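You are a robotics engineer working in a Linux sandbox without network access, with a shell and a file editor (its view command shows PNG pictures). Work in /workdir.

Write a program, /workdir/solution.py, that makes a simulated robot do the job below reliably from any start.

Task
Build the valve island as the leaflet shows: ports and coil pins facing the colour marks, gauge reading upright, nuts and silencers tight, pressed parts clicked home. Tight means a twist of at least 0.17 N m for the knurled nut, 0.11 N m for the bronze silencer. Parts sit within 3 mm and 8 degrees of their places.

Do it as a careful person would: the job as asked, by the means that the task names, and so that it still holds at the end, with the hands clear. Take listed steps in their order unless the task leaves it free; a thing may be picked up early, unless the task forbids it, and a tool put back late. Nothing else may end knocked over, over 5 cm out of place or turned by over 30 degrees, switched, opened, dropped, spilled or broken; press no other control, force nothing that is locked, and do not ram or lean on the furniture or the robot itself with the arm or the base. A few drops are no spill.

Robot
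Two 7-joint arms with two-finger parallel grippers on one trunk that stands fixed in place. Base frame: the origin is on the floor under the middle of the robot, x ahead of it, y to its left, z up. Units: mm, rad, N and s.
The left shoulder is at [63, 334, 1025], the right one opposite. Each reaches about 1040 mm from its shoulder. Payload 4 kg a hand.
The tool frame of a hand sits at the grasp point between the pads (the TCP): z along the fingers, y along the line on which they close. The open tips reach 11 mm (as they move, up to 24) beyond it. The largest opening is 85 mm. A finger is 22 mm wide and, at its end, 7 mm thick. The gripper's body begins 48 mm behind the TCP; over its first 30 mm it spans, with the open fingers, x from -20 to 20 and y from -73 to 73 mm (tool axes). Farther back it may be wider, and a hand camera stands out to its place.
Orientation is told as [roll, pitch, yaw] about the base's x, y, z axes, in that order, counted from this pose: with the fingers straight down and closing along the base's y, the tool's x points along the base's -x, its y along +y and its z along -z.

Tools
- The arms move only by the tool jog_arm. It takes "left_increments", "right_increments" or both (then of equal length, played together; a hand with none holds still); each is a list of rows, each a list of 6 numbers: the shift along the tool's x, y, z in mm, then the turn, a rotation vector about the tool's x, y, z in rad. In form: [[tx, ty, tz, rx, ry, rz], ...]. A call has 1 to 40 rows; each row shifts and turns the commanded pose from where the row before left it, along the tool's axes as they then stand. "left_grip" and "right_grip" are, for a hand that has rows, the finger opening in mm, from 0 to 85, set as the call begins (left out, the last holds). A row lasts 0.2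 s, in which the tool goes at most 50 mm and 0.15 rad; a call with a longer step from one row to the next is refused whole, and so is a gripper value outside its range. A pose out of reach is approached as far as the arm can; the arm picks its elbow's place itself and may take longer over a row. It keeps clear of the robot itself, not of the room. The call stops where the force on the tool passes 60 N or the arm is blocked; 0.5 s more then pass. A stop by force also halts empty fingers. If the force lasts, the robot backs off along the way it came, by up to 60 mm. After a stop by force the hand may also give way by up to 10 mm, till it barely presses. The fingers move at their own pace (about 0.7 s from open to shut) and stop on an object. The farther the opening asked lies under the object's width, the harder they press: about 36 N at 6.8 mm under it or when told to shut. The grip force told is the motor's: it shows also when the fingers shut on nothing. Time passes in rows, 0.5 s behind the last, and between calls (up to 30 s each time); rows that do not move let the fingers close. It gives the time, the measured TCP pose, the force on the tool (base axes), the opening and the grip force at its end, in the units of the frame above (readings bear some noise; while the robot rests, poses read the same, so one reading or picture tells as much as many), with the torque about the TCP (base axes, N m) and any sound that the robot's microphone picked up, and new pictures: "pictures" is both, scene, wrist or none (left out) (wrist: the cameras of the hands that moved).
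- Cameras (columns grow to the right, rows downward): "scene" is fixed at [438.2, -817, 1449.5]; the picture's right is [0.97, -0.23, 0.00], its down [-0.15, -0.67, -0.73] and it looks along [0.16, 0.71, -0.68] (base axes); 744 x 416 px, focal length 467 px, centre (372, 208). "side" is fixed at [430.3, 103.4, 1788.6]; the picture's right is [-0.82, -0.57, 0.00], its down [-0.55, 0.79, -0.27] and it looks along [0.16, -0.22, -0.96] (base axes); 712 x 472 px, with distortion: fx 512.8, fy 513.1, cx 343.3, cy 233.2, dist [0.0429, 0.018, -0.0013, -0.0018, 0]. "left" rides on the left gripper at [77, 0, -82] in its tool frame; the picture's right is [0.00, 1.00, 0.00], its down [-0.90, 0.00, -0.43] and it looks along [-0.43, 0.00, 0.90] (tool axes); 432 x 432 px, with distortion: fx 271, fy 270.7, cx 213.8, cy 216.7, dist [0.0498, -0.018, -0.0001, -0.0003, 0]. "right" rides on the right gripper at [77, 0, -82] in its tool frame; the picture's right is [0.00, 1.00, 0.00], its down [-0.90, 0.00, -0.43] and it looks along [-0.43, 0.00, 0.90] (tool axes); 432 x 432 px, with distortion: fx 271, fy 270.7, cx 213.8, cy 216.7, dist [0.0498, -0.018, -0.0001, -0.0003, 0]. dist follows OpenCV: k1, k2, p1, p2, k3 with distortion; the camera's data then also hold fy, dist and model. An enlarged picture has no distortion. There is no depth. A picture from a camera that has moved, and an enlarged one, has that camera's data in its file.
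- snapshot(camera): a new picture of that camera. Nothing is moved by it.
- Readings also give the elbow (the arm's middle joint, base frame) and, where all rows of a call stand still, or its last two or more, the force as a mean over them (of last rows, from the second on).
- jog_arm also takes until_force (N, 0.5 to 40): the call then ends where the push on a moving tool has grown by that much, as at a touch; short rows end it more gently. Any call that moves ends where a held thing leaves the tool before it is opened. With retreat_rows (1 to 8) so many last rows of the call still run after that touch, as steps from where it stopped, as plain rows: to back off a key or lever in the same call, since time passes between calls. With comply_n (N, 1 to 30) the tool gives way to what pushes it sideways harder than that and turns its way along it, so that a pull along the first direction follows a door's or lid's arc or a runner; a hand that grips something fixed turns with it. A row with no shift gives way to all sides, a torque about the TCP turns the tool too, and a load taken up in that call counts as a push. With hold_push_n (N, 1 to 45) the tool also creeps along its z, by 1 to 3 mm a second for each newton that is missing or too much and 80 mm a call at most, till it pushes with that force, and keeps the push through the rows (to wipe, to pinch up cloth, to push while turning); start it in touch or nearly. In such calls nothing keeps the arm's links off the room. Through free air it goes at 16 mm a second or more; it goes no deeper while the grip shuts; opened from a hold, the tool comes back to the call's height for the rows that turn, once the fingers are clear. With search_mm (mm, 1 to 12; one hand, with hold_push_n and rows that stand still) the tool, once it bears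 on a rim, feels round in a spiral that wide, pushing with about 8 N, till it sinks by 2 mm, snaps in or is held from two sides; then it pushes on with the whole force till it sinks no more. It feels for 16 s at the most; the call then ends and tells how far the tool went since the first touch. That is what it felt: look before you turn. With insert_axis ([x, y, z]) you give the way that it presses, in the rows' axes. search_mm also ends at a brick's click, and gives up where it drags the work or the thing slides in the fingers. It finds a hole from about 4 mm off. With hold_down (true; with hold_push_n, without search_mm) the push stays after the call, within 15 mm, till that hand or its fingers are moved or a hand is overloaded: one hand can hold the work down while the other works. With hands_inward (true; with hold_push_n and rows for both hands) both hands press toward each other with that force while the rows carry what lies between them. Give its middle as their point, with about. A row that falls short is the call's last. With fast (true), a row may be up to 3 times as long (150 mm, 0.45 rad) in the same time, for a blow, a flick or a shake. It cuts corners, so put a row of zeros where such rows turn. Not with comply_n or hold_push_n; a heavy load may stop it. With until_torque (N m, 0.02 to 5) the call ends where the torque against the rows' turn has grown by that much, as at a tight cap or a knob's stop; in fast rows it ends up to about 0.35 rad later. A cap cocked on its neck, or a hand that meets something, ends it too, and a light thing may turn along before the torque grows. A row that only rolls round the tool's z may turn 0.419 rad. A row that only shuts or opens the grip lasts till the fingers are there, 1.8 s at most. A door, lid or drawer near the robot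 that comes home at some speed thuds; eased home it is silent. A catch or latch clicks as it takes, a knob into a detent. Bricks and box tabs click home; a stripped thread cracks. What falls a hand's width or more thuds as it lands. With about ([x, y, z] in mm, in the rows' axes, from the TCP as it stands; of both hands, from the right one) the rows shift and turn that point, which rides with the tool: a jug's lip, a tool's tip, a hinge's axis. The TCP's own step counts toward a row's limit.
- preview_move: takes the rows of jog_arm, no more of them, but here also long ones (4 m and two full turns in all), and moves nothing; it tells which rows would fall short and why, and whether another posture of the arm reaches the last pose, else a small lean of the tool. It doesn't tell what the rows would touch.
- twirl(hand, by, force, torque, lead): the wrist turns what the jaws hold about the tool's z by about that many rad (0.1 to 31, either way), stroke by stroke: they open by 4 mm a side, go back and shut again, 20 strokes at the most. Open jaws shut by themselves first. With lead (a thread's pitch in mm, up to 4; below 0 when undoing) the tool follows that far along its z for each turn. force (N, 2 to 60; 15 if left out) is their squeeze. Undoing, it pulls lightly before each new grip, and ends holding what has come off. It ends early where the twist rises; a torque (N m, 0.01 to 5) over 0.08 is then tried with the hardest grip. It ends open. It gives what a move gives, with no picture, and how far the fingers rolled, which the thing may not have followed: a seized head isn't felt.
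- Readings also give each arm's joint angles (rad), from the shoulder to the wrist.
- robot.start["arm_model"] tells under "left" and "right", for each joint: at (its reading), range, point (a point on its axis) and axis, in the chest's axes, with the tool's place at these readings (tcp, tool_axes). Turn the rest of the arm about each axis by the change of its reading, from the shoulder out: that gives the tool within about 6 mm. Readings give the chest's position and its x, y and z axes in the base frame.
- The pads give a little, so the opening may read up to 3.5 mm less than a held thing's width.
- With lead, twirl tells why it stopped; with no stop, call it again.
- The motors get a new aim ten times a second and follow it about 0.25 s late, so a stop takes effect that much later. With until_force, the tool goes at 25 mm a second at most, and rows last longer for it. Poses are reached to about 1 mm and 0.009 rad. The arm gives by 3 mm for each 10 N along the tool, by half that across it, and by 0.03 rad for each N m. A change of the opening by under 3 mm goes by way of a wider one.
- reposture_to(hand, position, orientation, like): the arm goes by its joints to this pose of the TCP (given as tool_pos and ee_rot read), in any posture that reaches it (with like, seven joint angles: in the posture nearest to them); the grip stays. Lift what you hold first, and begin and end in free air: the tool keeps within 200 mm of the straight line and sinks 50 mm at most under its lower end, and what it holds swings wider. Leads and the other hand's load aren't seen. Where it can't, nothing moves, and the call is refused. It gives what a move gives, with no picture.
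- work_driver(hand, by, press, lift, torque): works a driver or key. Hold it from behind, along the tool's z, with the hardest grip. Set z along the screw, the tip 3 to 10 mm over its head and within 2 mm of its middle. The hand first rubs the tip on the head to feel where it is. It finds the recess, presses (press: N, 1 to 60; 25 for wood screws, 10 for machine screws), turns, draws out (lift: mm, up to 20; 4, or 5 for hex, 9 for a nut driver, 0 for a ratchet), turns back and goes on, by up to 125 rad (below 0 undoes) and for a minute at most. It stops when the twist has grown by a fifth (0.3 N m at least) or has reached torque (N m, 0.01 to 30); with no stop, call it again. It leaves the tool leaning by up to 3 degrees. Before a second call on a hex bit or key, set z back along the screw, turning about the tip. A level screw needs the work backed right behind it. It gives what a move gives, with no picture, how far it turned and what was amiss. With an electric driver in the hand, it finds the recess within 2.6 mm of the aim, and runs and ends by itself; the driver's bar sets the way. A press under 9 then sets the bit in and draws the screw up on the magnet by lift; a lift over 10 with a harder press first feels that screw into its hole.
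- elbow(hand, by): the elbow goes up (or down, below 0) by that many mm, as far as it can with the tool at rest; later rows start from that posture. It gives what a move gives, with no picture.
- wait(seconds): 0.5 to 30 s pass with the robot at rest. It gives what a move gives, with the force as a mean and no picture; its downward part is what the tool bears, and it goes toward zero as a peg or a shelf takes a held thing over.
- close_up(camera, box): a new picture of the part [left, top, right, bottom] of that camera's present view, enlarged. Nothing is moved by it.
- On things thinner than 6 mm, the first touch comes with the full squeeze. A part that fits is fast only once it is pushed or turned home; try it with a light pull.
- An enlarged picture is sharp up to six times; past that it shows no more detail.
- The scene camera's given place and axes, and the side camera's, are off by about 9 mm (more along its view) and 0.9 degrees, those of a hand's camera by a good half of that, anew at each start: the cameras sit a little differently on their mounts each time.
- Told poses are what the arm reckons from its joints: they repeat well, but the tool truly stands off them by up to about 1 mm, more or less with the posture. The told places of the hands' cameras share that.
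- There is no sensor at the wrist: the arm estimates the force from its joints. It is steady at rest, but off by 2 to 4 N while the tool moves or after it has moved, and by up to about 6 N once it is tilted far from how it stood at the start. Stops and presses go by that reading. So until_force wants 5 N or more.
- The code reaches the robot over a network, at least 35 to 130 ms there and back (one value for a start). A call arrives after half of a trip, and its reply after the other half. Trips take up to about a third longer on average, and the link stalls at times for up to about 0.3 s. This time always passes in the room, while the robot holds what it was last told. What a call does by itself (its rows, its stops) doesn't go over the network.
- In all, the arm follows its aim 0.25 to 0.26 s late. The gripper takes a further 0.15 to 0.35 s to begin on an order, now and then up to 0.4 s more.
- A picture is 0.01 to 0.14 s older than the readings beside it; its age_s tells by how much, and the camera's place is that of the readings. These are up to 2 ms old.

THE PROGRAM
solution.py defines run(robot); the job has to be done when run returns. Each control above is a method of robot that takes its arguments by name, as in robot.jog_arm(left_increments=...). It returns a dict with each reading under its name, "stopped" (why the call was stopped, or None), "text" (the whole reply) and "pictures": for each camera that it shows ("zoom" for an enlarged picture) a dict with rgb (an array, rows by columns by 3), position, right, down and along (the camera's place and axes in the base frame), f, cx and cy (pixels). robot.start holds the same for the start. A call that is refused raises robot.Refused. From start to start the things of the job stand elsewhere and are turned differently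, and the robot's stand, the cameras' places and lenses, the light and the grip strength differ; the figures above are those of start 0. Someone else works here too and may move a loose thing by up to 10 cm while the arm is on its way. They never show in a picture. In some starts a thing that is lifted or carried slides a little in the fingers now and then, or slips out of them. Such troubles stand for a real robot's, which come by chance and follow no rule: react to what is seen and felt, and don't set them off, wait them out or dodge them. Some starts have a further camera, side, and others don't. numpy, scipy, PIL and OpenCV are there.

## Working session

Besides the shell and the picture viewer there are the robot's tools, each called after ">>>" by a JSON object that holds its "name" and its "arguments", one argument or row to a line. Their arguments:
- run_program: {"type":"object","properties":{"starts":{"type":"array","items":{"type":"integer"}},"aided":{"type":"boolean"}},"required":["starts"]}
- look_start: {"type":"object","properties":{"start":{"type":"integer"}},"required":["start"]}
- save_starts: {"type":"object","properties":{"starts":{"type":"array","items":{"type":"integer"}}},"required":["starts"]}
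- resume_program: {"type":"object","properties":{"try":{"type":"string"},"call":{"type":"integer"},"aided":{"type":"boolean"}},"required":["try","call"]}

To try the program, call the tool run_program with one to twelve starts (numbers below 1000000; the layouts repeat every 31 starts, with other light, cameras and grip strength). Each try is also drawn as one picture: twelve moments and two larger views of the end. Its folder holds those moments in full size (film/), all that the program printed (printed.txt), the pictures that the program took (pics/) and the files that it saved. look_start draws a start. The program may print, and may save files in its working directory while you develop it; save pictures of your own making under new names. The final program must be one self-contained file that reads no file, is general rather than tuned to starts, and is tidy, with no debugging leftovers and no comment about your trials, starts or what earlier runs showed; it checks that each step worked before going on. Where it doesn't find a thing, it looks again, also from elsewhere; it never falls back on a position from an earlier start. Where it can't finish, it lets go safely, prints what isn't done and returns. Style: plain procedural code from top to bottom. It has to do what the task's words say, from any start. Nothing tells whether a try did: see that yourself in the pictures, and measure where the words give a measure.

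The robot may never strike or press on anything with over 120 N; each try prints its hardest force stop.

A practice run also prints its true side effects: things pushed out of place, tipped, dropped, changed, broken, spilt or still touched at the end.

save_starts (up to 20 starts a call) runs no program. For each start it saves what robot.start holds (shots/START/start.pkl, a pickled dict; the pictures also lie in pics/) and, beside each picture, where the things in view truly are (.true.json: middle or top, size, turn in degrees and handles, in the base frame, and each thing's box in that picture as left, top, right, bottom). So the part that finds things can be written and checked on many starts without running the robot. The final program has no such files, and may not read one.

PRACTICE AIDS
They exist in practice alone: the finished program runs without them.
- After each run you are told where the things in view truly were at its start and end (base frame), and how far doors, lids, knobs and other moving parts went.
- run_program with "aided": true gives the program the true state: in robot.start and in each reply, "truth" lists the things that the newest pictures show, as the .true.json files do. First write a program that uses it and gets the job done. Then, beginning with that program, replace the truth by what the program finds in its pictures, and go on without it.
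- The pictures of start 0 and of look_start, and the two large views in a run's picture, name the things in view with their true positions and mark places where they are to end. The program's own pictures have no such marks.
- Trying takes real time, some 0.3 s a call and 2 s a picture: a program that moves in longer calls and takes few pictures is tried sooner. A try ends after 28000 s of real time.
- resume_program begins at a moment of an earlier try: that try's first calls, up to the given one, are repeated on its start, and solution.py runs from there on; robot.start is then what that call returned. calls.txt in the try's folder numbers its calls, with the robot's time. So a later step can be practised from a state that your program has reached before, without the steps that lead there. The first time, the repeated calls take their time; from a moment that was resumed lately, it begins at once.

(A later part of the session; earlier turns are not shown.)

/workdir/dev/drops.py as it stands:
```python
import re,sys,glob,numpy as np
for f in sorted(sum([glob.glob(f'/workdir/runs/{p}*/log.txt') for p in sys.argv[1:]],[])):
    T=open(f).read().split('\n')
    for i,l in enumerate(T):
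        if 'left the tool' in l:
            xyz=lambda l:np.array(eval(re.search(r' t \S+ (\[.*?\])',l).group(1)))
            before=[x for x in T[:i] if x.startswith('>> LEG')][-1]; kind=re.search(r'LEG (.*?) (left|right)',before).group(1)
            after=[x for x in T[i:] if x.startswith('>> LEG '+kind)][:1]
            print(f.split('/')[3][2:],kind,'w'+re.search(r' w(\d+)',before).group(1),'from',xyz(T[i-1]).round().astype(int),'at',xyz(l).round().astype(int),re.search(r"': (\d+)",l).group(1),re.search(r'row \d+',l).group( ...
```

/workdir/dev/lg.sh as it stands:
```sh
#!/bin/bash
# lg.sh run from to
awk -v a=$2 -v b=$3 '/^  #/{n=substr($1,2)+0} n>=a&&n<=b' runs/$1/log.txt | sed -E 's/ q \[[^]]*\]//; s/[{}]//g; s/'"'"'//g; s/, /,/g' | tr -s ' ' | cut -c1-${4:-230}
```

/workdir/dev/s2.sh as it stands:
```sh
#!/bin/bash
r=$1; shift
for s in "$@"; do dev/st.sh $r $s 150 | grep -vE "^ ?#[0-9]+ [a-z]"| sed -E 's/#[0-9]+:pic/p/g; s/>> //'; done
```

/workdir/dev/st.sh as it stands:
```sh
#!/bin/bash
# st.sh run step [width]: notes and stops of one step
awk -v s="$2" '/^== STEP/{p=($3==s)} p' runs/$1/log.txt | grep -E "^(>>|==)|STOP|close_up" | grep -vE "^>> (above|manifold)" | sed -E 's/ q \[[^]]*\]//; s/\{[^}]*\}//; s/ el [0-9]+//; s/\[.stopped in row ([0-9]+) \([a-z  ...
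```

View /workdir/runs/029_start125/film.png

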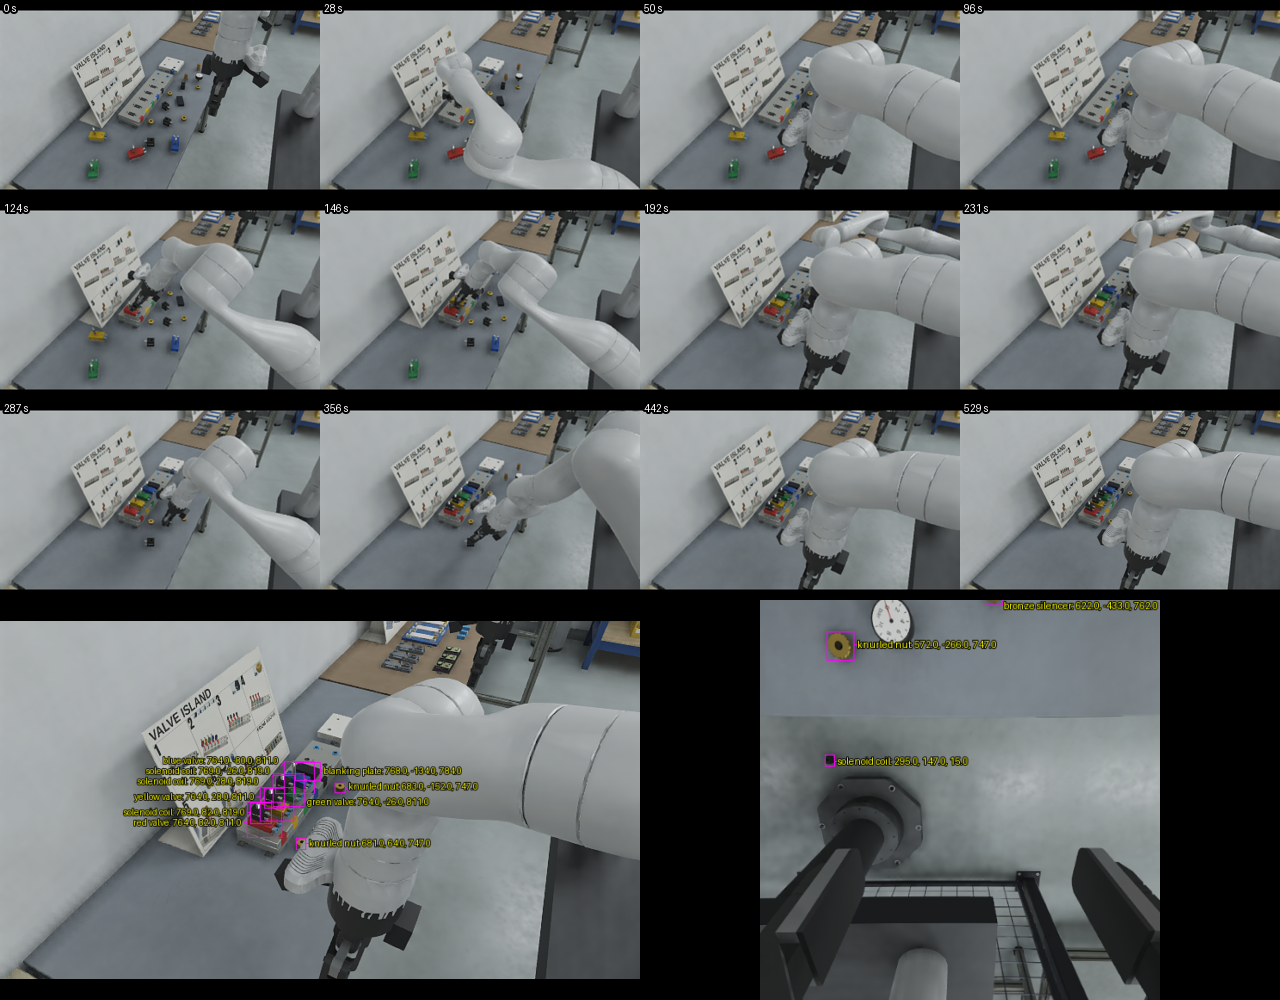

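```bash
cd /workdir && cat runs/029_start134/printed.txt | tail -3; dev/lg.sh 029_start134 500 545 190; cat dev/pv.py; ls runs/029_start134
```

```text
Not done: no loose coupling was found; still to be fitted: coupling.
t 1318 real 1929 cpu 273 ['1yellow valvex2', '3blue valvex2', '5coilx2', '#511 stopped in row 8 (right hand): the held thing left', '#525 stopped in row 8 (right hand): the held thing left', '13silencerx4', '14silencerx2']
 #500 look_at/travel/move right: 2,right_grip: 85.0 t 908.3 [638.1,-70.1,913.4] -14/30 F [-0.7,0.4,-1.2] M 0.0 w 85.1 0.1 el 1328 
 #501 fit_load/look_at close_up pic98
>> sits nut 0.82 [0.06 0.15 0.2 ] [-0.05 -0.01 -0. ]
== STEP 13 silencer call 501 t 908.3 real 1366 parts 17
 #502 look_at/can_reach/in_reach preview_move [every row is in reach]
 #503 look_at/travel/move right: 19,right_grip: 85.0 t 920.1 [439.8,-203.7,860.3] 70/30 F [2.4,2.0,-2.0] M 0.15 w 85.1 0.1 el 1255 
 #504 fetch/look_at close_up pic99
 #505 fetch close_up pic100
 #506 fetch/can_reach/in_reach preview_move [every row is in reach]
>> LEG silencer right c0.0 w20 o34/34 70/20>60/20 [ 455.73 -165.45 740. ] tilt0 score0.54
 #507 pick_up/travel/move right: 3,right_grip: 34.0 t 925.8 [455.0,-169.2,822.6] 70/20 F [0.9,2.4,0.2] M 0.02 w 33.9 0.0 el 1268 
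 #508 fetch/pick_up/confirm close_up pic101
>> confirm silencer 0.67 1.0 [-0.18 -0.4 0. ]
 #509 fetch/pick_up/feel_way right: 10,until_force: 10 t 928.5 [454.3,-169.8,784.1] 70/20 F [1.3,1.9,-1.5] M 0.15 w 33.9 0.0 el 1255 
 #510 fetch/pick_up/set_fingers right: 1,right_grip: 0.0 t 929.7 [454.3,-170.0,784.2] 70/20 F [2.0,1.3,-1.0] M 0.17 w 18.4 21.6 el 1255 
 #511 lead_in/carry/move right: 15 t 932.0 [536.3,-184.4,828.7] 66/20 F [0.6,0.3,-0.7] M 0.01 w 0.0 16.9 el 1239 STOP [stopped in row 8 (right hand): the held thing left the tool; the comman
 #512 clear_hand/move right: 3 t 933.2 [535.1,-184.1,900.4] 66/20 F [0.9,0.7,-0.7] M 0.07 w 0.0 17.2 el 1268 
 #513 look_at/can_reach/in_reach preview_move [every row is in reach]
 #514 look_at/travel/move right: 11,right_grip: 85.0 t 936.3 [492.6,-194.6,924.9] 18/30 F [1.3,2.1,-0.3] M -0.15 w 84.8 0.0 el 1415 
 #515 clear_hand/look_at close_up pic102
 #516 look_at/can_reach/in_reach preview_move [every row is in reach]
 #517 look_at/travel/move right: 8,right_grip: 85.0 t 945.7 [472.9,-316.8,858.7] 50/30 F [-0.2,-0.1,-2.5] M 0.04 w 84.8 0.2 el 1273 
 #518 fetch/look_at close_up pic103
 #519 fetch close_up pic104
 #520 fetch/can_reach/in_reach preview_move [every row is in reach]
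>> LEG silencer right c0.0 w20 o34/34 50/20>60/20 [ 499.46 -285.25 740. ] tilt0 score0.56
 #521 pick_up/travel/move right: 3,right_grip: 34.0 t 951.2 [498.3,-289.7,823.6] 50/20 F [-1.0,1.3,-2.3] M -0.09 w 33.9 0.0 el 1280 
 #522 fetch/pick_up/confirm close_up pic105
>> confirm silencer 0.71 1.0 [-0.23 -0.22 -0. ]
 #523 fetch/pick_up/feel_way right: 10,until_force: 10 t 954.7 [496.0,-288.5,783.3] 50/20 F [1.3,1.4,-1.2] M -0.02 w 33.9 0.0 el 1268 
 #524 fetch/pick_up/set_fingers right: 1,right_grip: 0.0 t 956.1 [495.7,-287.5,783.6] 50/20 F [0.7,1.8,-1.2] M 0.03 w 18.4 22.0 el 1268 
 #525 lead_in/carry/move right: 14 t 958.4 [575.9,-252.4,856.0] 54/20 F [0.7,-0.3,-1.5] M 0.14 w 0.0 17.7 el 1253 STOP [stopped in row 8 (right hand): the held thing left the tool; the comma
 #526 clear_hand/move right: 2 t 959.4 [575.2,-252.9,900.6] 54/20 F [0.6,0.8,-1.9] M -0.06 w 0.0 17.8 el 1273 
 #527 look_at/can_reach/in_reach preview_move [every row is in reach]
 #528 look_at/travel/move right: 10,right_grip: 85.0 t 962.3 [531.3,-255.5,923.9] 9/30 F [0.0,-0.3,-2.2] M 0.01 w 85.1 0.1 el 1407 
 #529 clear_hand/look_at close_up pic106
 #530 look_at/can_reach/in_reach preview_move [every row is in reach]
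 #531 look_at/travel/move right: 5,right_grip: 85.0 t 968.3 [429.6,-208.3,846.5] 18/20 F [0.6,0.6,-1.9] M 0.07 w 85.1 0.0 el 1396 
 #532 fetch/look_at close_up pic107
 #533 fetch close_up pic108
 #534 fetch/can_reach/in_reach preview_move [every row is in reach]
>> LEG silencer right c13.4 w20 o29/34 -142/-29>110/60 STAGE [ 475.38 -179.42 750.6 ] tilt90 score0.56
 #535 pick_up/travel/move right: 31,right_grip: 29.0 t 980.6 [454.0,-203.7,800.1] -141/-30 F [1.1,0.2,-0.9] M 0.15 w 29.1 0.1 el 1323 
 #536 fetch/pick_up/confirm close_up pic109
>> confirm silencer 0.76 1.0 [-1.11 -1.6 0. ]
 #537 fetch/pick_up/feel_way right: 7,until_force: 10 t 982.7 [451.2,-205.7,772.4] -141/-30 F [-0.2,0.0,-1.1] M -0.02 w 29.1 0.1 el 1285 
 #538 fetch/pick_up/set_fingers right: 1,right_grip: 0.0 t 983.9 [451.2,-205.8,772.5] -141/-30 F [-1.1,1.0,-2.1] M -0.15 w 17.6 21.6 el 1286 
 #539 put_down/carry/move right: 27 t 990.0 [527.8,199.3,797.8] 110/60 F [0.6,1.2,-0.6] M 0.21 w 17.6 21.8 el 1168 
 #540 put_down close_up pic110
>> in hand silencer 0.76 [-0.52 0.67 0.34] [-0.1 0.37 0.1 ]
 #541 put_down/move right: 2 t 991.1 [528.3,199.6,785.6] 110/60 F [0.8,0.1,-1.0] M 0.06 w 17.6 22.2 el 1156 
 #542 put_down/feel_way right: 9,until_force: 6 t 993.7 [528.5,199.8,776.3] 110/61 F [0.9,1.4,-0.3] M 0.15 w 17.6 21.8 el 1147 STOP ["stopped in row 9 (right hand): the force on the tool cha
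 #543 put_down/let_go/set_fingers right: 1,right_grip: 34.0 t 994.9 [528.5,199.8,776.2] 110/61 F [1.0,1.1,-1.7] M 0.11 w 33.6 0.1 el 1147 
 #544 put_down/let_go/move right: 3 t 996.0 [528.5,199.7,846.5] 110/61 F [2.3,1.1,-0.3] M 0.23 w 33.6 0.0 el 1197 
 #545 park/travel/move right: 25 t 1007.6 [450.3,-400.1,999.8] 0/5 F [1.8,1.0,-2.0] M 0.0 w 33.6 0.1 el 1430 
"""pv.py size run:i,j,k ... : montage of logged pictures"""
import sys;sys.path.insert(0,'/workdir/dev')
from off import *
n=int(sys.argv[1]);ims=[]
for a in sys.argv[2:]:
    run,ix=a.split(':');L=pickle.load(open(f'/workdir/runs/{run}/log.pkl','rb'))
    for i in ix.split(','):
        im=cv2.resize(cv2.imdecode(L[int(i)]['rgb'],1),(n,n),interpolation=cv2.INTER_AREA)
        cv2.putText(im,run[4:]+':'+i,(3,14),0,.45,(255,255,0));ims.append(im)
mont(ims,'/workdir/pics/m.png',min(len(ims),1500//n))
calls.txt
film
film.png
log.pkl
log.txt
pics
printed.txt
snap.pkl
solution.py
world.pkl
```

```bash
cd /workdir && cat runs/029_start138/printed.txt | tail -3; dev/st.sh 029_start138 16 200; grep -n "STEP 0" runs/029_start138/log.txt; grep -E "^>> (LEG|nudge)" runs/029_start138/log.txt | head -5
```

```text
Not done: the coupling could not be fitted; still to be fitted: coupling.
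t 1118 real 1686 cpu 259 ['2green valvex2', '8coilx2']
== STEP 16 coupling call 541 t 947.5 real 1383 parts 17
#544:pic109 #545:pic110 >> nudge 13.23 [-60. -0.04] [ 0.61 0.35 -0.71]
#553:pic111 #554:pic112 >> nudge 11.79 [-19.32 5.16] [ 0.5 0.5 -0.71]
#566:pic113 #567:pic114 >> LEG coupling right c16.5 w52 o66/66 46/50>90/10 STAGE [ 854.57 -384.12 751.5 ] tilt90 score0.49
#572:pic115 >> confirm coupling 0.71 0.94 [0.41 0.12 0. ]
#579:pic116 #580:pic117 #583:pic118 #584:pic119 #587:pic120 #588:pic121 #591:pic122 #592:pic123 #595:pic124 #596:pic125 #599:pic126 #600:pic127 #603:pic128 #604:pic129 #607:pic130 #608:pic131 #611:pic
48:== STEP 0 red valve call 47 t 72.6 real 149 parts 17
>> LEG red valve left c4.3 w30 o44/44 -15/-10>-180/-10  [599.87 132.74 740.  ] tilt0 score0.64
>> LEG yellow valve left c2.2 w30 o44/39 23/20>0/20  [600.03 250.22 740.  ] tilt0 score0.52
>> LEG green valve left c7.4 w30 o44/44 41/20>-90/20 STAGE [769.68 322.35 740.  ] tilt0 score0.56
>> LEG green valve right c0.9 w30 o44/39 90/20>0/20  [ 557.52 -128.1   740.  ] tilt0 score0.54
>> LEG blue valve left c4.8 w9 o23/23 -1/40>-15/40  [810.63 164.66 740.  ] tilt0 score0.55
```

```bash
cd /workdir && python3 dev/pv.py 370 029_start134:99,102,103,106 029_start138:109,111,113,116; dev/lg.sh 029_start138 542 582 200
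```

```text
 #542 look_at/can_reach/in_reach preview_move [every row is in reach]
 #543 look_at/travel/move right: 9,right_grip: 85.0 t 951.9 [836.1,-377.5,890.7] -3/30 F [0.0,-0.2,-0.2] M -0.1 w 85.2 0.1 el 1223 
 #544 fetch/look_at close_up pic109
 #545 fetch close_up pic110
 #546 nudge/can_reach/in_reach preview_move [every row is in reach]
>> nudge 13.23 [-60. -0.04] [ 0.61 0.35 -0.71]
 #547 nudge/travel/set_fingers right: 1,right_grip: 0.0 t 959.3 [836.6,-377.0,890.7] -3/30 F [-0.4,-0.5,-1.1] M 0.07 w 0.0 23.6 el 1222 
 #548 nudge/travel/move right: 27 t 965.5 [916.3,-400.4,818.7] -90/-21 F [0.2,-0.4,-1.6] M -0.18 w 0.0 23.2 el 1078 
 #549 fetch/nudge/feel_way right: 24,until_force: 10 t 970.8 [850.8,-401.8,770.8] -90/-21 F [0.3,-1.3,-2.2] M -0.02 w 0.0 23.0 el 1094 
 #550 fetch/nudge/move right: 6 t 972.6 [854.6,-400.6,820.9] -90/-21 F [-0.9,-1.4,-1.6] M -0.19 w 0.0 22.4 el 1122 
 #551 look_at/can_reach/in_reach preview_move [every row is in reach]
 #552 look_at/travel/move right: 23,right_grip: 85.0 t 979.7 [787.8,-357.5,840.5] -35/30 F [-0.9,-0.3,-0.8] M 0.14 w 85.2 0.0 el 1257 
 #553 fetch/look_at close_up pic111
 #554 fetch close_up pic112
 #555 park/travel/move right: 10 t 989.7 [448.8,-398.7,999.1] 0/5 F [0.1,-0.3,-1.6] M 0.03 w 85.2 0.1 el 1412 
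 #556 nudge/make_room_for/park position: [450.0,-400.0,1000.0],like: [-1.1,0.6,-1.5,1.8,0.7,1.3,-0.5],orientation: [0.0,0.1,3.1] t 991.0 [450.3,-400.0,1000.6] 0/5 F [-0.9,0.6,0.2] M -0.1 w 85.2 0.1 el
 #557 nudge/can_reach/in_reach preview_move [every row is in reach]
>> nudge 11.79 [-19.32 5.16] [ 0.5 0.5 -0.71]
 #558 nudge/travel/set_fingers right: 1,right_grip: 0.0 t 993.1 [450.2,-400.1,1000.5] -0/5 F [-0.7,0.5,0.3] M -0.11 w 0.0 23.0 el 1382 
 #559 nudge/travel/move right: 12 t 996.9 [878.0,-389.4,819.0] -15/21 F [-0.8,0.8,-3.1] M -0.18 w 0.0 23.4 el 1061 
 #560 fetch/nudge/feel_way right: 16,until_force: 10 t 1001.3 [854.2,-382.0,770.2] -15/21 F [-0.3,-0.2,-3.3] M -0.25 w 0.0 22.6 el 1040 
 #561 fetch/nudge/move right: 6 t 1003.1 [858.2,-383.7,819.9] -15/21 F [-1.8,-0.6,-3.9] M -0.39 w 0.0 22.9 el 1071 
 #562 look_at/can_reach/in_reach preview_move [every row is in reach]
 #563 look_at/travel/set_fingers right: 1,right_grip: 0.0 t 1005.5 [858.2,-383.8,819.6] -15/21 F [-2.2,-0.4,-3.9] M -0.54 w 0.0 23.2 el 1071 
 #564 look_at/travel/move right: 21 t 1010.4 [792.5,-332.5,841.2] -42/30 F [-1.6,-0.2,0.4] M 0.08 w 0.0 22.5 el 1252 
 #565 look_at/travel/set_fingers right: 1,right_grip: 85.0 t 1012.1 [793.0,-332.1,841.2] -42/30 F [-1.8,0.1,1.0] M 0.08 w 85.2 0.1 el 1251 
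 #566 fetch/look_at close_up pic113
 #567 fetch close_up pic114
 #568 park/travel/move right: 11 t 1026.3 [449.6,-400.1,999.6] 0/5 F [1.4,-0.2,-0.7] M -0.16 w 85.2 0.1 el 1425 
 #569 fetch/make_room_for/park position: [450.0,-400.0,1000.0],like: [-1.1,0.6,-1.5,1.8,0.7,1.3,-0.5],orientation: [0.0,0.1,3.1] t 1028.2 [450.5,-399.4,1000.5] 0/5 F [1.0,1.0,-2.3] M -0.11 w 85.2 0.1 
 #570 fetch/can_reach/in_reach preview_move [every row is in reach]
>> LEG coupling right c16.5 w52 o66/66 46/50>90/10 STAGE [ 854.57 -384.12 751.5 ] tilt90 score0.49
 #571 pick_up/travel/move right: 15,right_grip: 66.0 t 1031.9 [831.5,-370.0,795.1] 46/50 F [-1.2,0.8,-2.0] M -0.3 w 66.5 0.0 el 1009 
 #572 fetch/pick_up/confirm close_up pic115
>> confirm coupling 0.71 0.94 [0.41 0.12 0. ]
 #573 fetch/pick_up/feel_way right: 8,until_force: 10 t 1034.2 [831.5,-370.4,766.4] 45/50 F [-3.3,-0.4,-1.6] M -0.44 w 66.5 0.4 el 994 
 #574 fetch/pick_up/set_fingers right: 1,right_grip: 0.0 t 1036.0 [832.0,-370.4,768.9] 45/50 F [-2.1,0.6,1.1] M -0.36 w 42.0 31.8 el 996 
 #575 pick_up/let_go/set_fingers right: 1,right_grip: 66.0 t 1037.2 [832.1,-370.5,766.8] 45/50 F [-1.2,-0.3,-0.8] M -0.39 w 66.5 0.1 el 995 
 #576 pick_up/let_go/move right: 2 t 1038.1 [831.8,-370.0,797.2] 45/50 F [-0.6,0.2,-1.7] M -0.32 w 66.8 0.0 el 1017 
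 #577 look_at/can_reach/in_reach preview_move [every row is in reach]
 #578 look_at/travel/move right: 14,right_grip: 85.0 t 1043.3 [788.3,-358.4,841.7] -2/30 F [-1.2,-1.9,-0.8] M 0.07 w 85.2 0.1 el 1238 
 #579 fetch/look_at close_up pic116
 #580 fetch close_up pic117
 #581 look_at/can_reach/in_reach preview_move [every row is in reach]
 #582 look_at/travel/move right: 10,right_grip: 85.0 t 1053.5 [808.1,-383.4,840.6] 38/30 F [-1.2,-0.3,-2.1] M -0.2 w 85.2 0.0 el 1132 
```

View /workdir/pics/m.png

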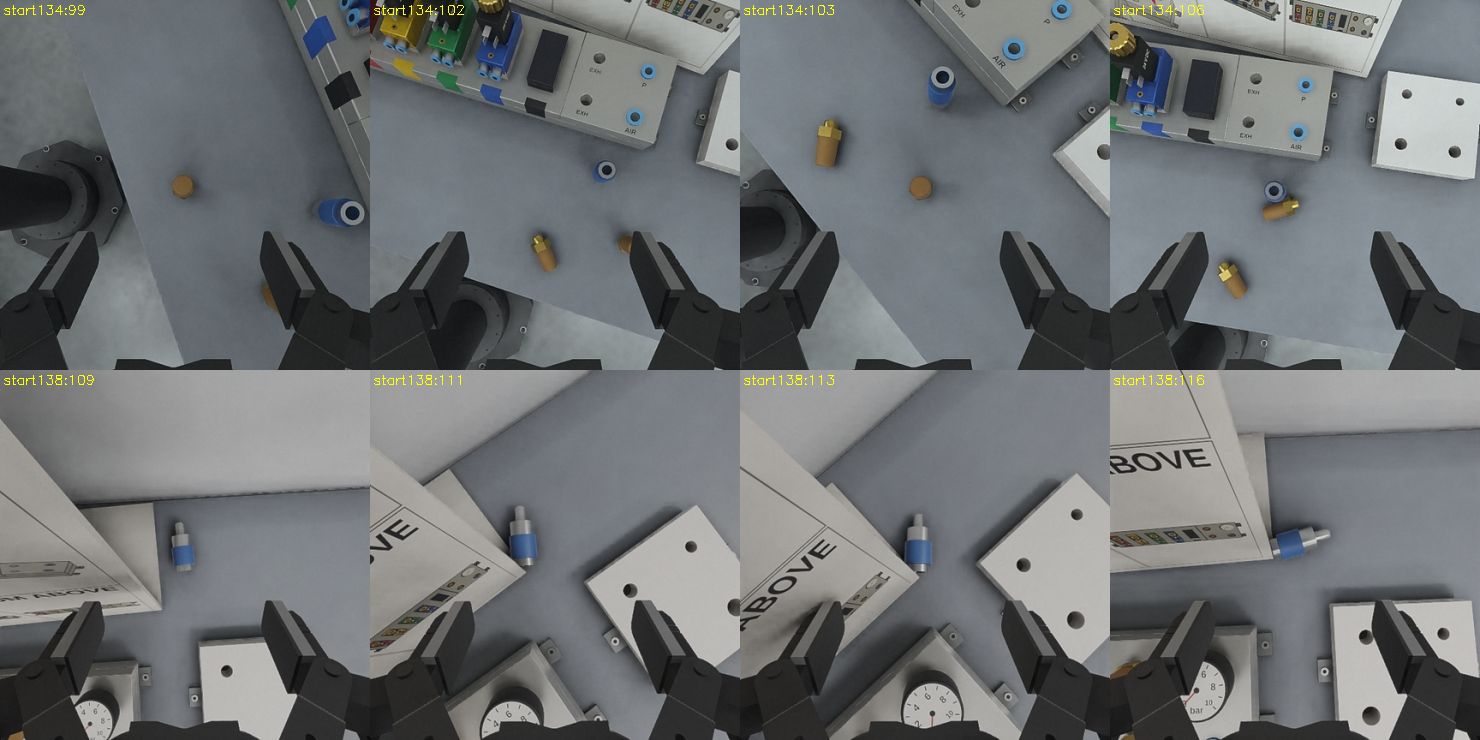

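```bash
cd /workdir && dev/s2.sh 029_start134 13 14 15 16 | grep -vE "climb|twist" | cut -c1-170; grep -n "thud" runs/029_start134/log.txt | cut -c1-250
```

```text
== STEP 13 silencer call 501 t 908.3 real 1366 parts 17
p99 p100 LEG silencer right c0.0 w20 o34/34 70/20>60/20 [ 455.73 -165.45 740. ] tilt0 score0.54
p101 confirm silencer 0.67 1.0 [-0.18 -0.4 0. ]
p102 p103 p104 LEG silencer right c0.0 w20 o34/34 50/20>60/20 [ 499.46 -285.25 740. ] tilt0 score0.56
p105 confirm silencer 0.71 1.0 [-0.23 -0.22 -0. ]
p106 p107 p108 LEG silencer right c13.4 w20 o29/34 -142/-29>110/60 STAGE [ 475.38 -179.42 750.6 ] tilt90 score0.56
p109 confirm silencer 0.76 1.0 [-1.11 -1.6 0. ]
p110 in hand silencer 0.76 [-0.52 0.67 0.34] [-0.1 0.37 0.1 ]
p111 p112 LEG silencer right c0.6 w20 o34/34 90/30>70/30 [521.2 220.38 740. ] tilt0 score0.56
p113 confirm silencer 0.72 1.0 [ 0.09 -0.21 -0. ]
p114 in hand silencer 0.84 [-0.11 -0.27 0.05] [-0.01 -0. -0.01]
touch [-0.08 0.11 4.6 -0. -0. 0. ]
p115 sits silencer 0.73 [-0.02 0.28 -0.1 ] [ 0.26 -0.08 0. ]
== STEP 14 silencer call 580 t 1078.7 real 1631 parts 17
p116 p117 LEG silencer right c14.4 w43 o57/57 28/-10>150/-10 STAGE [ 560.45 -257.61 750.6 ] tilt90 score0.48
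p118 confirm silencer 0.67 0.27 [0.72 0.97 0. ]
p119 in hand silencer 0.71 [ 0.2 0.6 -0.37] [-0.32 -0.16 -0.53]
p120 p121 LEG silencer right c4.0 w20 o34/34 60/40>170/-50 [ 522.18 -141.32 750.6 ] tilt90 score0.47
p122 confirm silencer 0.62 1.0 [-0.14 -0.32 0. ]
p123 in hand silencer 0.78 [ 0.62 0.23 -0.18] [ 0.01 -0.02 0.03]
touch [-0.63 0.36 5.45 0. -0. 0.01]
p124 sits silencer 0.72 [ 0.04 0.44 -0.05] [ 0.32 -0.11 -0. ]
== STEP 15 gauge call 630 t 1174.4 real 1749 parts 16
p125 p126 LEG gauge right c0.8 w39 o53/53 6/40>45/40 [ 838.48 -503.73 740. ] tilt0 score0.69
p127 confirm gauge 0.86 1.0 [ 0.15 -0.14 0. ]
p128 in hand gauge 0.94 [-1.07 -0.3 0.78] [ 0.02 -0.04 0. ]
touch [-0.17 -0.03 2.94 0. 0. -0. ]
bear True 4.95 1.9
p129 sits gauge 0.95 [0.09 0.43 1.05] [ 0.12 -0.07 0. ]
== STEP 16 coupling call 648 t 1197.2 real 1777 parts 16
p130 p131 p132 p133 p134 p135 p136 p137 p138 p139 p140 p141 #677:p
749:  #592 put_down/carry/move {'right': 26} t 1106.0 [508.0, -158.3, 792.4] 150/-10 F [-0.3, 1.0, -0.6] M -0.08 w 44.5 22.4 q [-0.2  1.2 -1.3  1.8  1.4  1.3  1.1] el 1195  ['heard: thud, thud, thud']
```

```bash
cd /workdir && dev/lg.sh 029_start134 581 597 200; python3 dev/pv.py 370 029_start134:116,117,118,119
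```

```text
 #581 look_at/can_reach/in_reach preview_move [every row is in reach]
 #582 look_at/travel/move right: 12,right_grip: 85.0 t 1083.0 [505.6,-240.1,840.8] 12/30 F [1.9,1.5,-1.1] M -0.05 w 85.1 0.1 el 1400 
 #583 fetch/look_at close_up pic116
 #584 fetch close_up pic117
 #585 park/travel/move right: 7 t 1091.0 [448.8,-398.6,1000.7] -0/5 F [0.6,1.8,-1.3] M -0.02 w 85.1 0.1 el 1430 
 #586 fetch/make_room_for/park position: [450.0,-400.0,1000.0],like: [-1.1,0.6,-1.5,1.8,0.7,1.3,-0.5],orientation: [0.0,0.1,3.1] t 1093.4 [450.1,-400.0,1000.1] 0/5 F [-0.1,2.5,-1.3] M 0.14 w 85.1 0.1 
 #587 fetch/can_reach/in_reach preview_move [every row is in reach]
>> LEG silencer right c14.4 w43 o57/57 28/-10>150/-10 STAGE [ 560.45 -257.61 750.6 ] tilt90 score0.48
 #588 pick_up/travel/move right: 8,right_grip: 57.0 t 1095.7 [553.5,-238.3,802.1] 28/-10 F [0.2,2.3,-1.3] M 0.09 w 57.3 0.0 el 1219 
 #589 fetch/pick_up/confirm close_up pic118
>> confirm silencer 0.67 0.27 [0.72 0.97 0. ]
 #590 fetch/pick_up/feel_way right: 9,until_force: 10 t 1098.2 [552.7,-236.3,766.7] 28/-10 F [2.1,0.2,-1.0] M -0.11 w 57.3 0.1 el 1202 
 #591 fetch/pick_up/set_fingers right: 1,right_grip: 0.0 t 1100.1 [552.7,-236.3,766.7] 28/-10 F [2.9,0.9,-0.1] M -0.11 w 44.5 21.5 el 1202 
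 #592 put_down/carry/move right: 26 t 1106.0 [508.0,-158.3,792.4] 150/-10 F [-0.3,1.0,-0.6] M -0.08 w 44.5 22.4 el 1195 [heard: thud,thud,thud]
 #593 put_down close_up pic119
>> in hand silencer 0.71 [ 0.2 0.6 -0.37] [-0.32 -0.16 -0.53]
 #594 put_down/move right: 2 t 1107.2 [509.0,-156.4,779.2] 150/-10 F [0.8,1.3,-1.3] M -0.07 w 44.5 21.5 el 1188 
 #595 put_down/feel_way right: 9,until_force: 6 t 1109.6 [508.6,-157.5,766.9] 151/-10 F [0.1,0.6,2.2] M 0.02 w 44.5 21.1 el 1178 
 #596 put_down/let_go/set_fingers right: 1,right_grip: 57.0 t 1110.7 [508.6,-157.8,765.1] 151/-10 F [1.7,1.0,-0.3] M 0.04 w 57.3 0.0 el 1176 
 #597 put_down/let_go/move right: 3 t 1111.9 [508.6,-157.5,835.1] 151/-10 F [1.2,0.5,-2.1] M -0.08 w 57.3 0.1 el 1219 
```

View /workdir/pics/m.png

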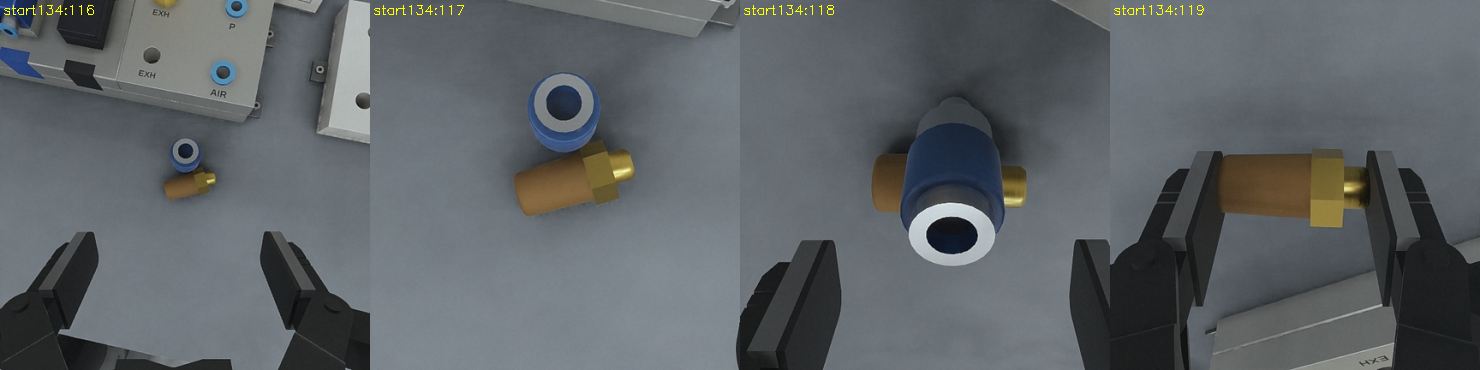

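```bash
cd /workdir && python3 dev/pv.py 370 029_start138:112,114,115,117; cat dev/off.py; cat dev/mkpic.py; cat dev/hooks.py; python3 dev/drops.py 028
```

```text
import sys,pickle,glob,json,time;sys.path.insert(0,'/workdir/dev')
from lib import *
import lib
from mont import mont
np.set_printoptions(suppress=True,precision=2,linewidth=200)
def load(run):
    run=glob.glob(f'/workdir/runs/{run}')[0]
    L=pickle.load(open(run+'/log.pkl','rb'))
    for l in L: l['rgb']=cv2.imdecode(l['rgb'],1);l['tones']=tones(l['rgb']);l.setdefault('zoom',l['f']/271);l.setdefault('fingers',None);l['fingers']=l['fingers'] or placed(finger_solids(l['opening']),l['tool'])
    world.clear();world.update(pickle.load(open(run+'/world.pkl','rb')))
    return L
def truth(s):
    th={}
    for f in glob.glob(f'/workdir/shots/{s}/pics/*.true.json'):
        for t in json.load(open(f))['things']: th[(t['name'],tuple(t['centre']))]=t
    return list(th.values())
def tri(*o):
    A=np.zeros((3,3));b=np.zeros(3)
    for p,u,v in o:
        C=p['camera'];d=unit(C[:3,:3]@np.r_[(np.array([u,v])-p['centre'])/p['f'],1]);M=np.eye(3)-np.outer(d,d);A+=M;b+=M@C[:3,3]
    return np.linalg.solve(A,b)

def draw(p,items,scale=1,im=None):
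    im=cv2.resize(p['rgb'],None,fx=scale,fy=scale,interpolation=cv2.INTER_CUBIC)
    for sol,P in items:
        for u,v in (project(p,outline(p,sol,P,[])[0])+.5)*scale-.5: cv2.circle(im,(int(round(u*8)),int(round(v*8))),3,(255,0,255),-1,cv2.LINE_AA,3)
    return im
NAMES={'solenoid coil':'coil','knurled nut':'nut','blanking plate':'plate','bronze silencer':'silencer','air coupling':'coupling'}
def tpose(t):
    k=NAMES.get(t['name'],t['name'])
    return k,shift(t['centre'][0],t['centre'][1],t['foot_top_z'][0])@turn('z',t['yaw']+90)@shift(4 if 'valve' in k else 7 if k=='coil' else 0)
"""mkpic.py run pic extra.py: build a solution whose world is the one logged with a picture; extra.py defines go()"""
import sys,pickle,base64,zlib,subprocess
run,pic=sys.argv[1],int(sys.argv[2])
lens=pickle.load(open(f'/workdir/runs/{run}/snap.pkl','rb'))[0][2]
q=pickle.load(open(f'/workdir/runs/{run}/log.pkl','rb'))[pic]
blob=base64.b64encode(zlib.compress(pickle.dumps((q['state'],lens)))).decode()
open('/workdir/dev/res.py','w').write(f'''import base64,zlib
_st,_lens=pickle.loads(zlib.decompress(base64.b64decode("{blob}")))
def run(robot):
    world.update(pickle.loads(_st));world.update(lens=_lens,robot=robot,reading=robot.start);map_terrain()
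    try: go()
    finally: dump()
''')
subprocess.run(['/workdir/mk.sh','dev/res.py']+sys.argv[3:]);print('picture at call',q['call'])
import pickle, time, sys, traceback, os
LOG=[];_f=open('log.txt','w');SNAP={}
def log(*a):
    print(*a,file=_f);_f.flush()
np.set_printoptions(suppress=True,precision=2,linewidth=200)
_command=command;_N=[0];TRUTH=[None];_T0=time.time();EV=[]
def command(name,**k):
    t=time.time();_N[0]+=1;r=_command(name,**k)
    if r.get('truth'): TRUTH[0]=r['truth']
    h=k.get('hand') or ('left' if 'left_increments' in k else 'right')
    ex=[l[:160] for l in r['text'].split('\n') if not l.startswith(('left_','right_','chest','clock')) and 'joints allow' not in l]
    op={a.replace('_increments',''):(len(b) if 'incr' in a else np.round(b,1).tolist()) for a,b in k.items() if a not in('camera','box','hand')}
    fr=[f.name for f in traceback.extract_stack()[-7:-1] if f.name not in ('jog','run','<module>','do_step','main','photograph','g')][-3:]
    if 'left_tool_pos' in r:
        log(f'  #{_N[0]}','/'.join(fr),op,'t',r['clock'],r[h+'_tool_pos'],hl(tool_pose(h)),'F',r[h+'_contact_force'],'M',r[h+'_moment'][2],'w',r[h+'_width'],r[h+'_finger_force'],'q',np.round(r[h+'_joint angles'],1),'el',round(r[h+'_elbow'][2]),'STOP' if r['stopped'] else '',ex or '')
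        if r['stopped'] and 'until_force' not in k and 'search_mm' not in k: EV.append(f"#{_N[0]} {r['stopped'][:50]}")
    else: log(f'  #{_N[0]}','/'.join(fr),name,f'pic{len(LOG)}' if name=='close_up' else ex[:2])
    return r
def hl(T): h=heading_of(T);return f"{h:.0f}/{np.degrees(np.arcsin((turn('z',-h)@T)[0,2])):.0f}"
def note(*a):
    if a[0]=='leg':
        l,p=a[2:];a=('LEG',a[1],l['hand'],f"c{l['cost']:.1f} w{l['grasp']['width']:.0f} o{l['opening']:.0f}/{l['release']:.0f} {hl(l['from'])}>{hl(l['to'])}",'' if l['last'] else 'STAGE',p['pose'][:3,3],f"tilt{tilt_of(p['pose']):.0f} score{p['score']:.2f}")
        NL[0]+=1
    log('>>',*[round(float(x),2) if isinstance(x,float) else x for x in a])
NL=[0]
_photo=photograph
def state(): return pickle.dumps({k:v for k,v in world.items() if k not in('robot','lens','reading','terrain','fixed heights')})
def photograph(hand,point=None,radius=0.0):
    p=_photo(hand,point,radius)
    q=dict(p,hand=hand,call=_N[0],tag=traceback.extract_stack()[-2].name,truth=TRUTH[0],opening=float(reading(hand,'width')),state=state());q.pop('tones');q.pop('fingers');q['rgb']=cv2.imencode('.png',q['rgb'])[1]
    LOG.append(q);return p
def dump():
    pickle.dump(LOG,open('log.pkl','wb'));pickle.dump(SNAP,open('snap.pkl','wb'))
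    open('world.pkl','wb').write(state())
_do_step=do_step
def do_step(kind,place):
    i=STEPS.index((kind,place));SNAP[i]=(_N[0],state(),{h:{k:(np.zeros((432,1)) if k=='rgb' else world['lens'][h][k]) for k in('rgb','f','cx','cy')} for h in HANDS})
    log(f'== STEP {i} {kind} call {_N[0]} t {world["reading"]["clock"]} real {time.time()-_T0:.0f} parts {len(world["parts"])}')
    if i==STOP_AT[0]: raise RuntimeError('dev stop')
    n=NL[0];_do_step(kind,place)
    if NL[0]-n>1: EV.append(f'{i}{kind}x{NL[0]-n}')
STOP_AT=[99]
def _traced(f):
    def g(*a):
        try: return f(*a)
        except RuntimeError: raise
        except Exception: traceback.print_exc(file=sys.stdout);raise
    return g
get_bearings,bring_forward,do_step,inspect,press_back=map(_traced,(get_bearings,bring_forward,do_step,inspect,press_back))
_run=run
def run(robot):
    try: _run(robot)
    finally: dump();print(f't {world["reading"]["clock"]:.0f} real {time.time()-_T0:.0f} cpu {time.process_time():.0f}',EV)
8_start110 coil w22 from [644 193 774] at [634 136 902] 27 row 11  -> ['[708 190 750 ] tilt90']
8_start112 blue valve w9 from [578 122 804] at [592  88 861] 30 row 8  -> ['[542 169 755  ] tilt90']
8_start112 coil w22 from [720 233 773] at [683 123 897] 20 row 13  -> ['[533 -92 740 ] tilt0']
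8_start98 red valve w30 from [666 383 771] at [675 295 816] 17 row 8  -> ['[660 381 740  ] tilt0']
8_start98 red valve w30 from [658 377 770] at [667 313 817] 16 row 7  -> ['[664 382 740  ] tilt0']
8_start98 nut w24 from [535 -83 769] at [575 -32 814] 18 row 7  -> ['[ 552 -191  740 ] tilt0']
8_start98 nut w24 from [548 206 772] at [598 133 821] 25 row 11  -> ['[746 226 751 ] tilt90']
8_start98 coupling w23 from [ 615 -246  791] at [ 655 -219  846] 8 row 7  -> ['[ 616  -244  740  ] tilt0']
```

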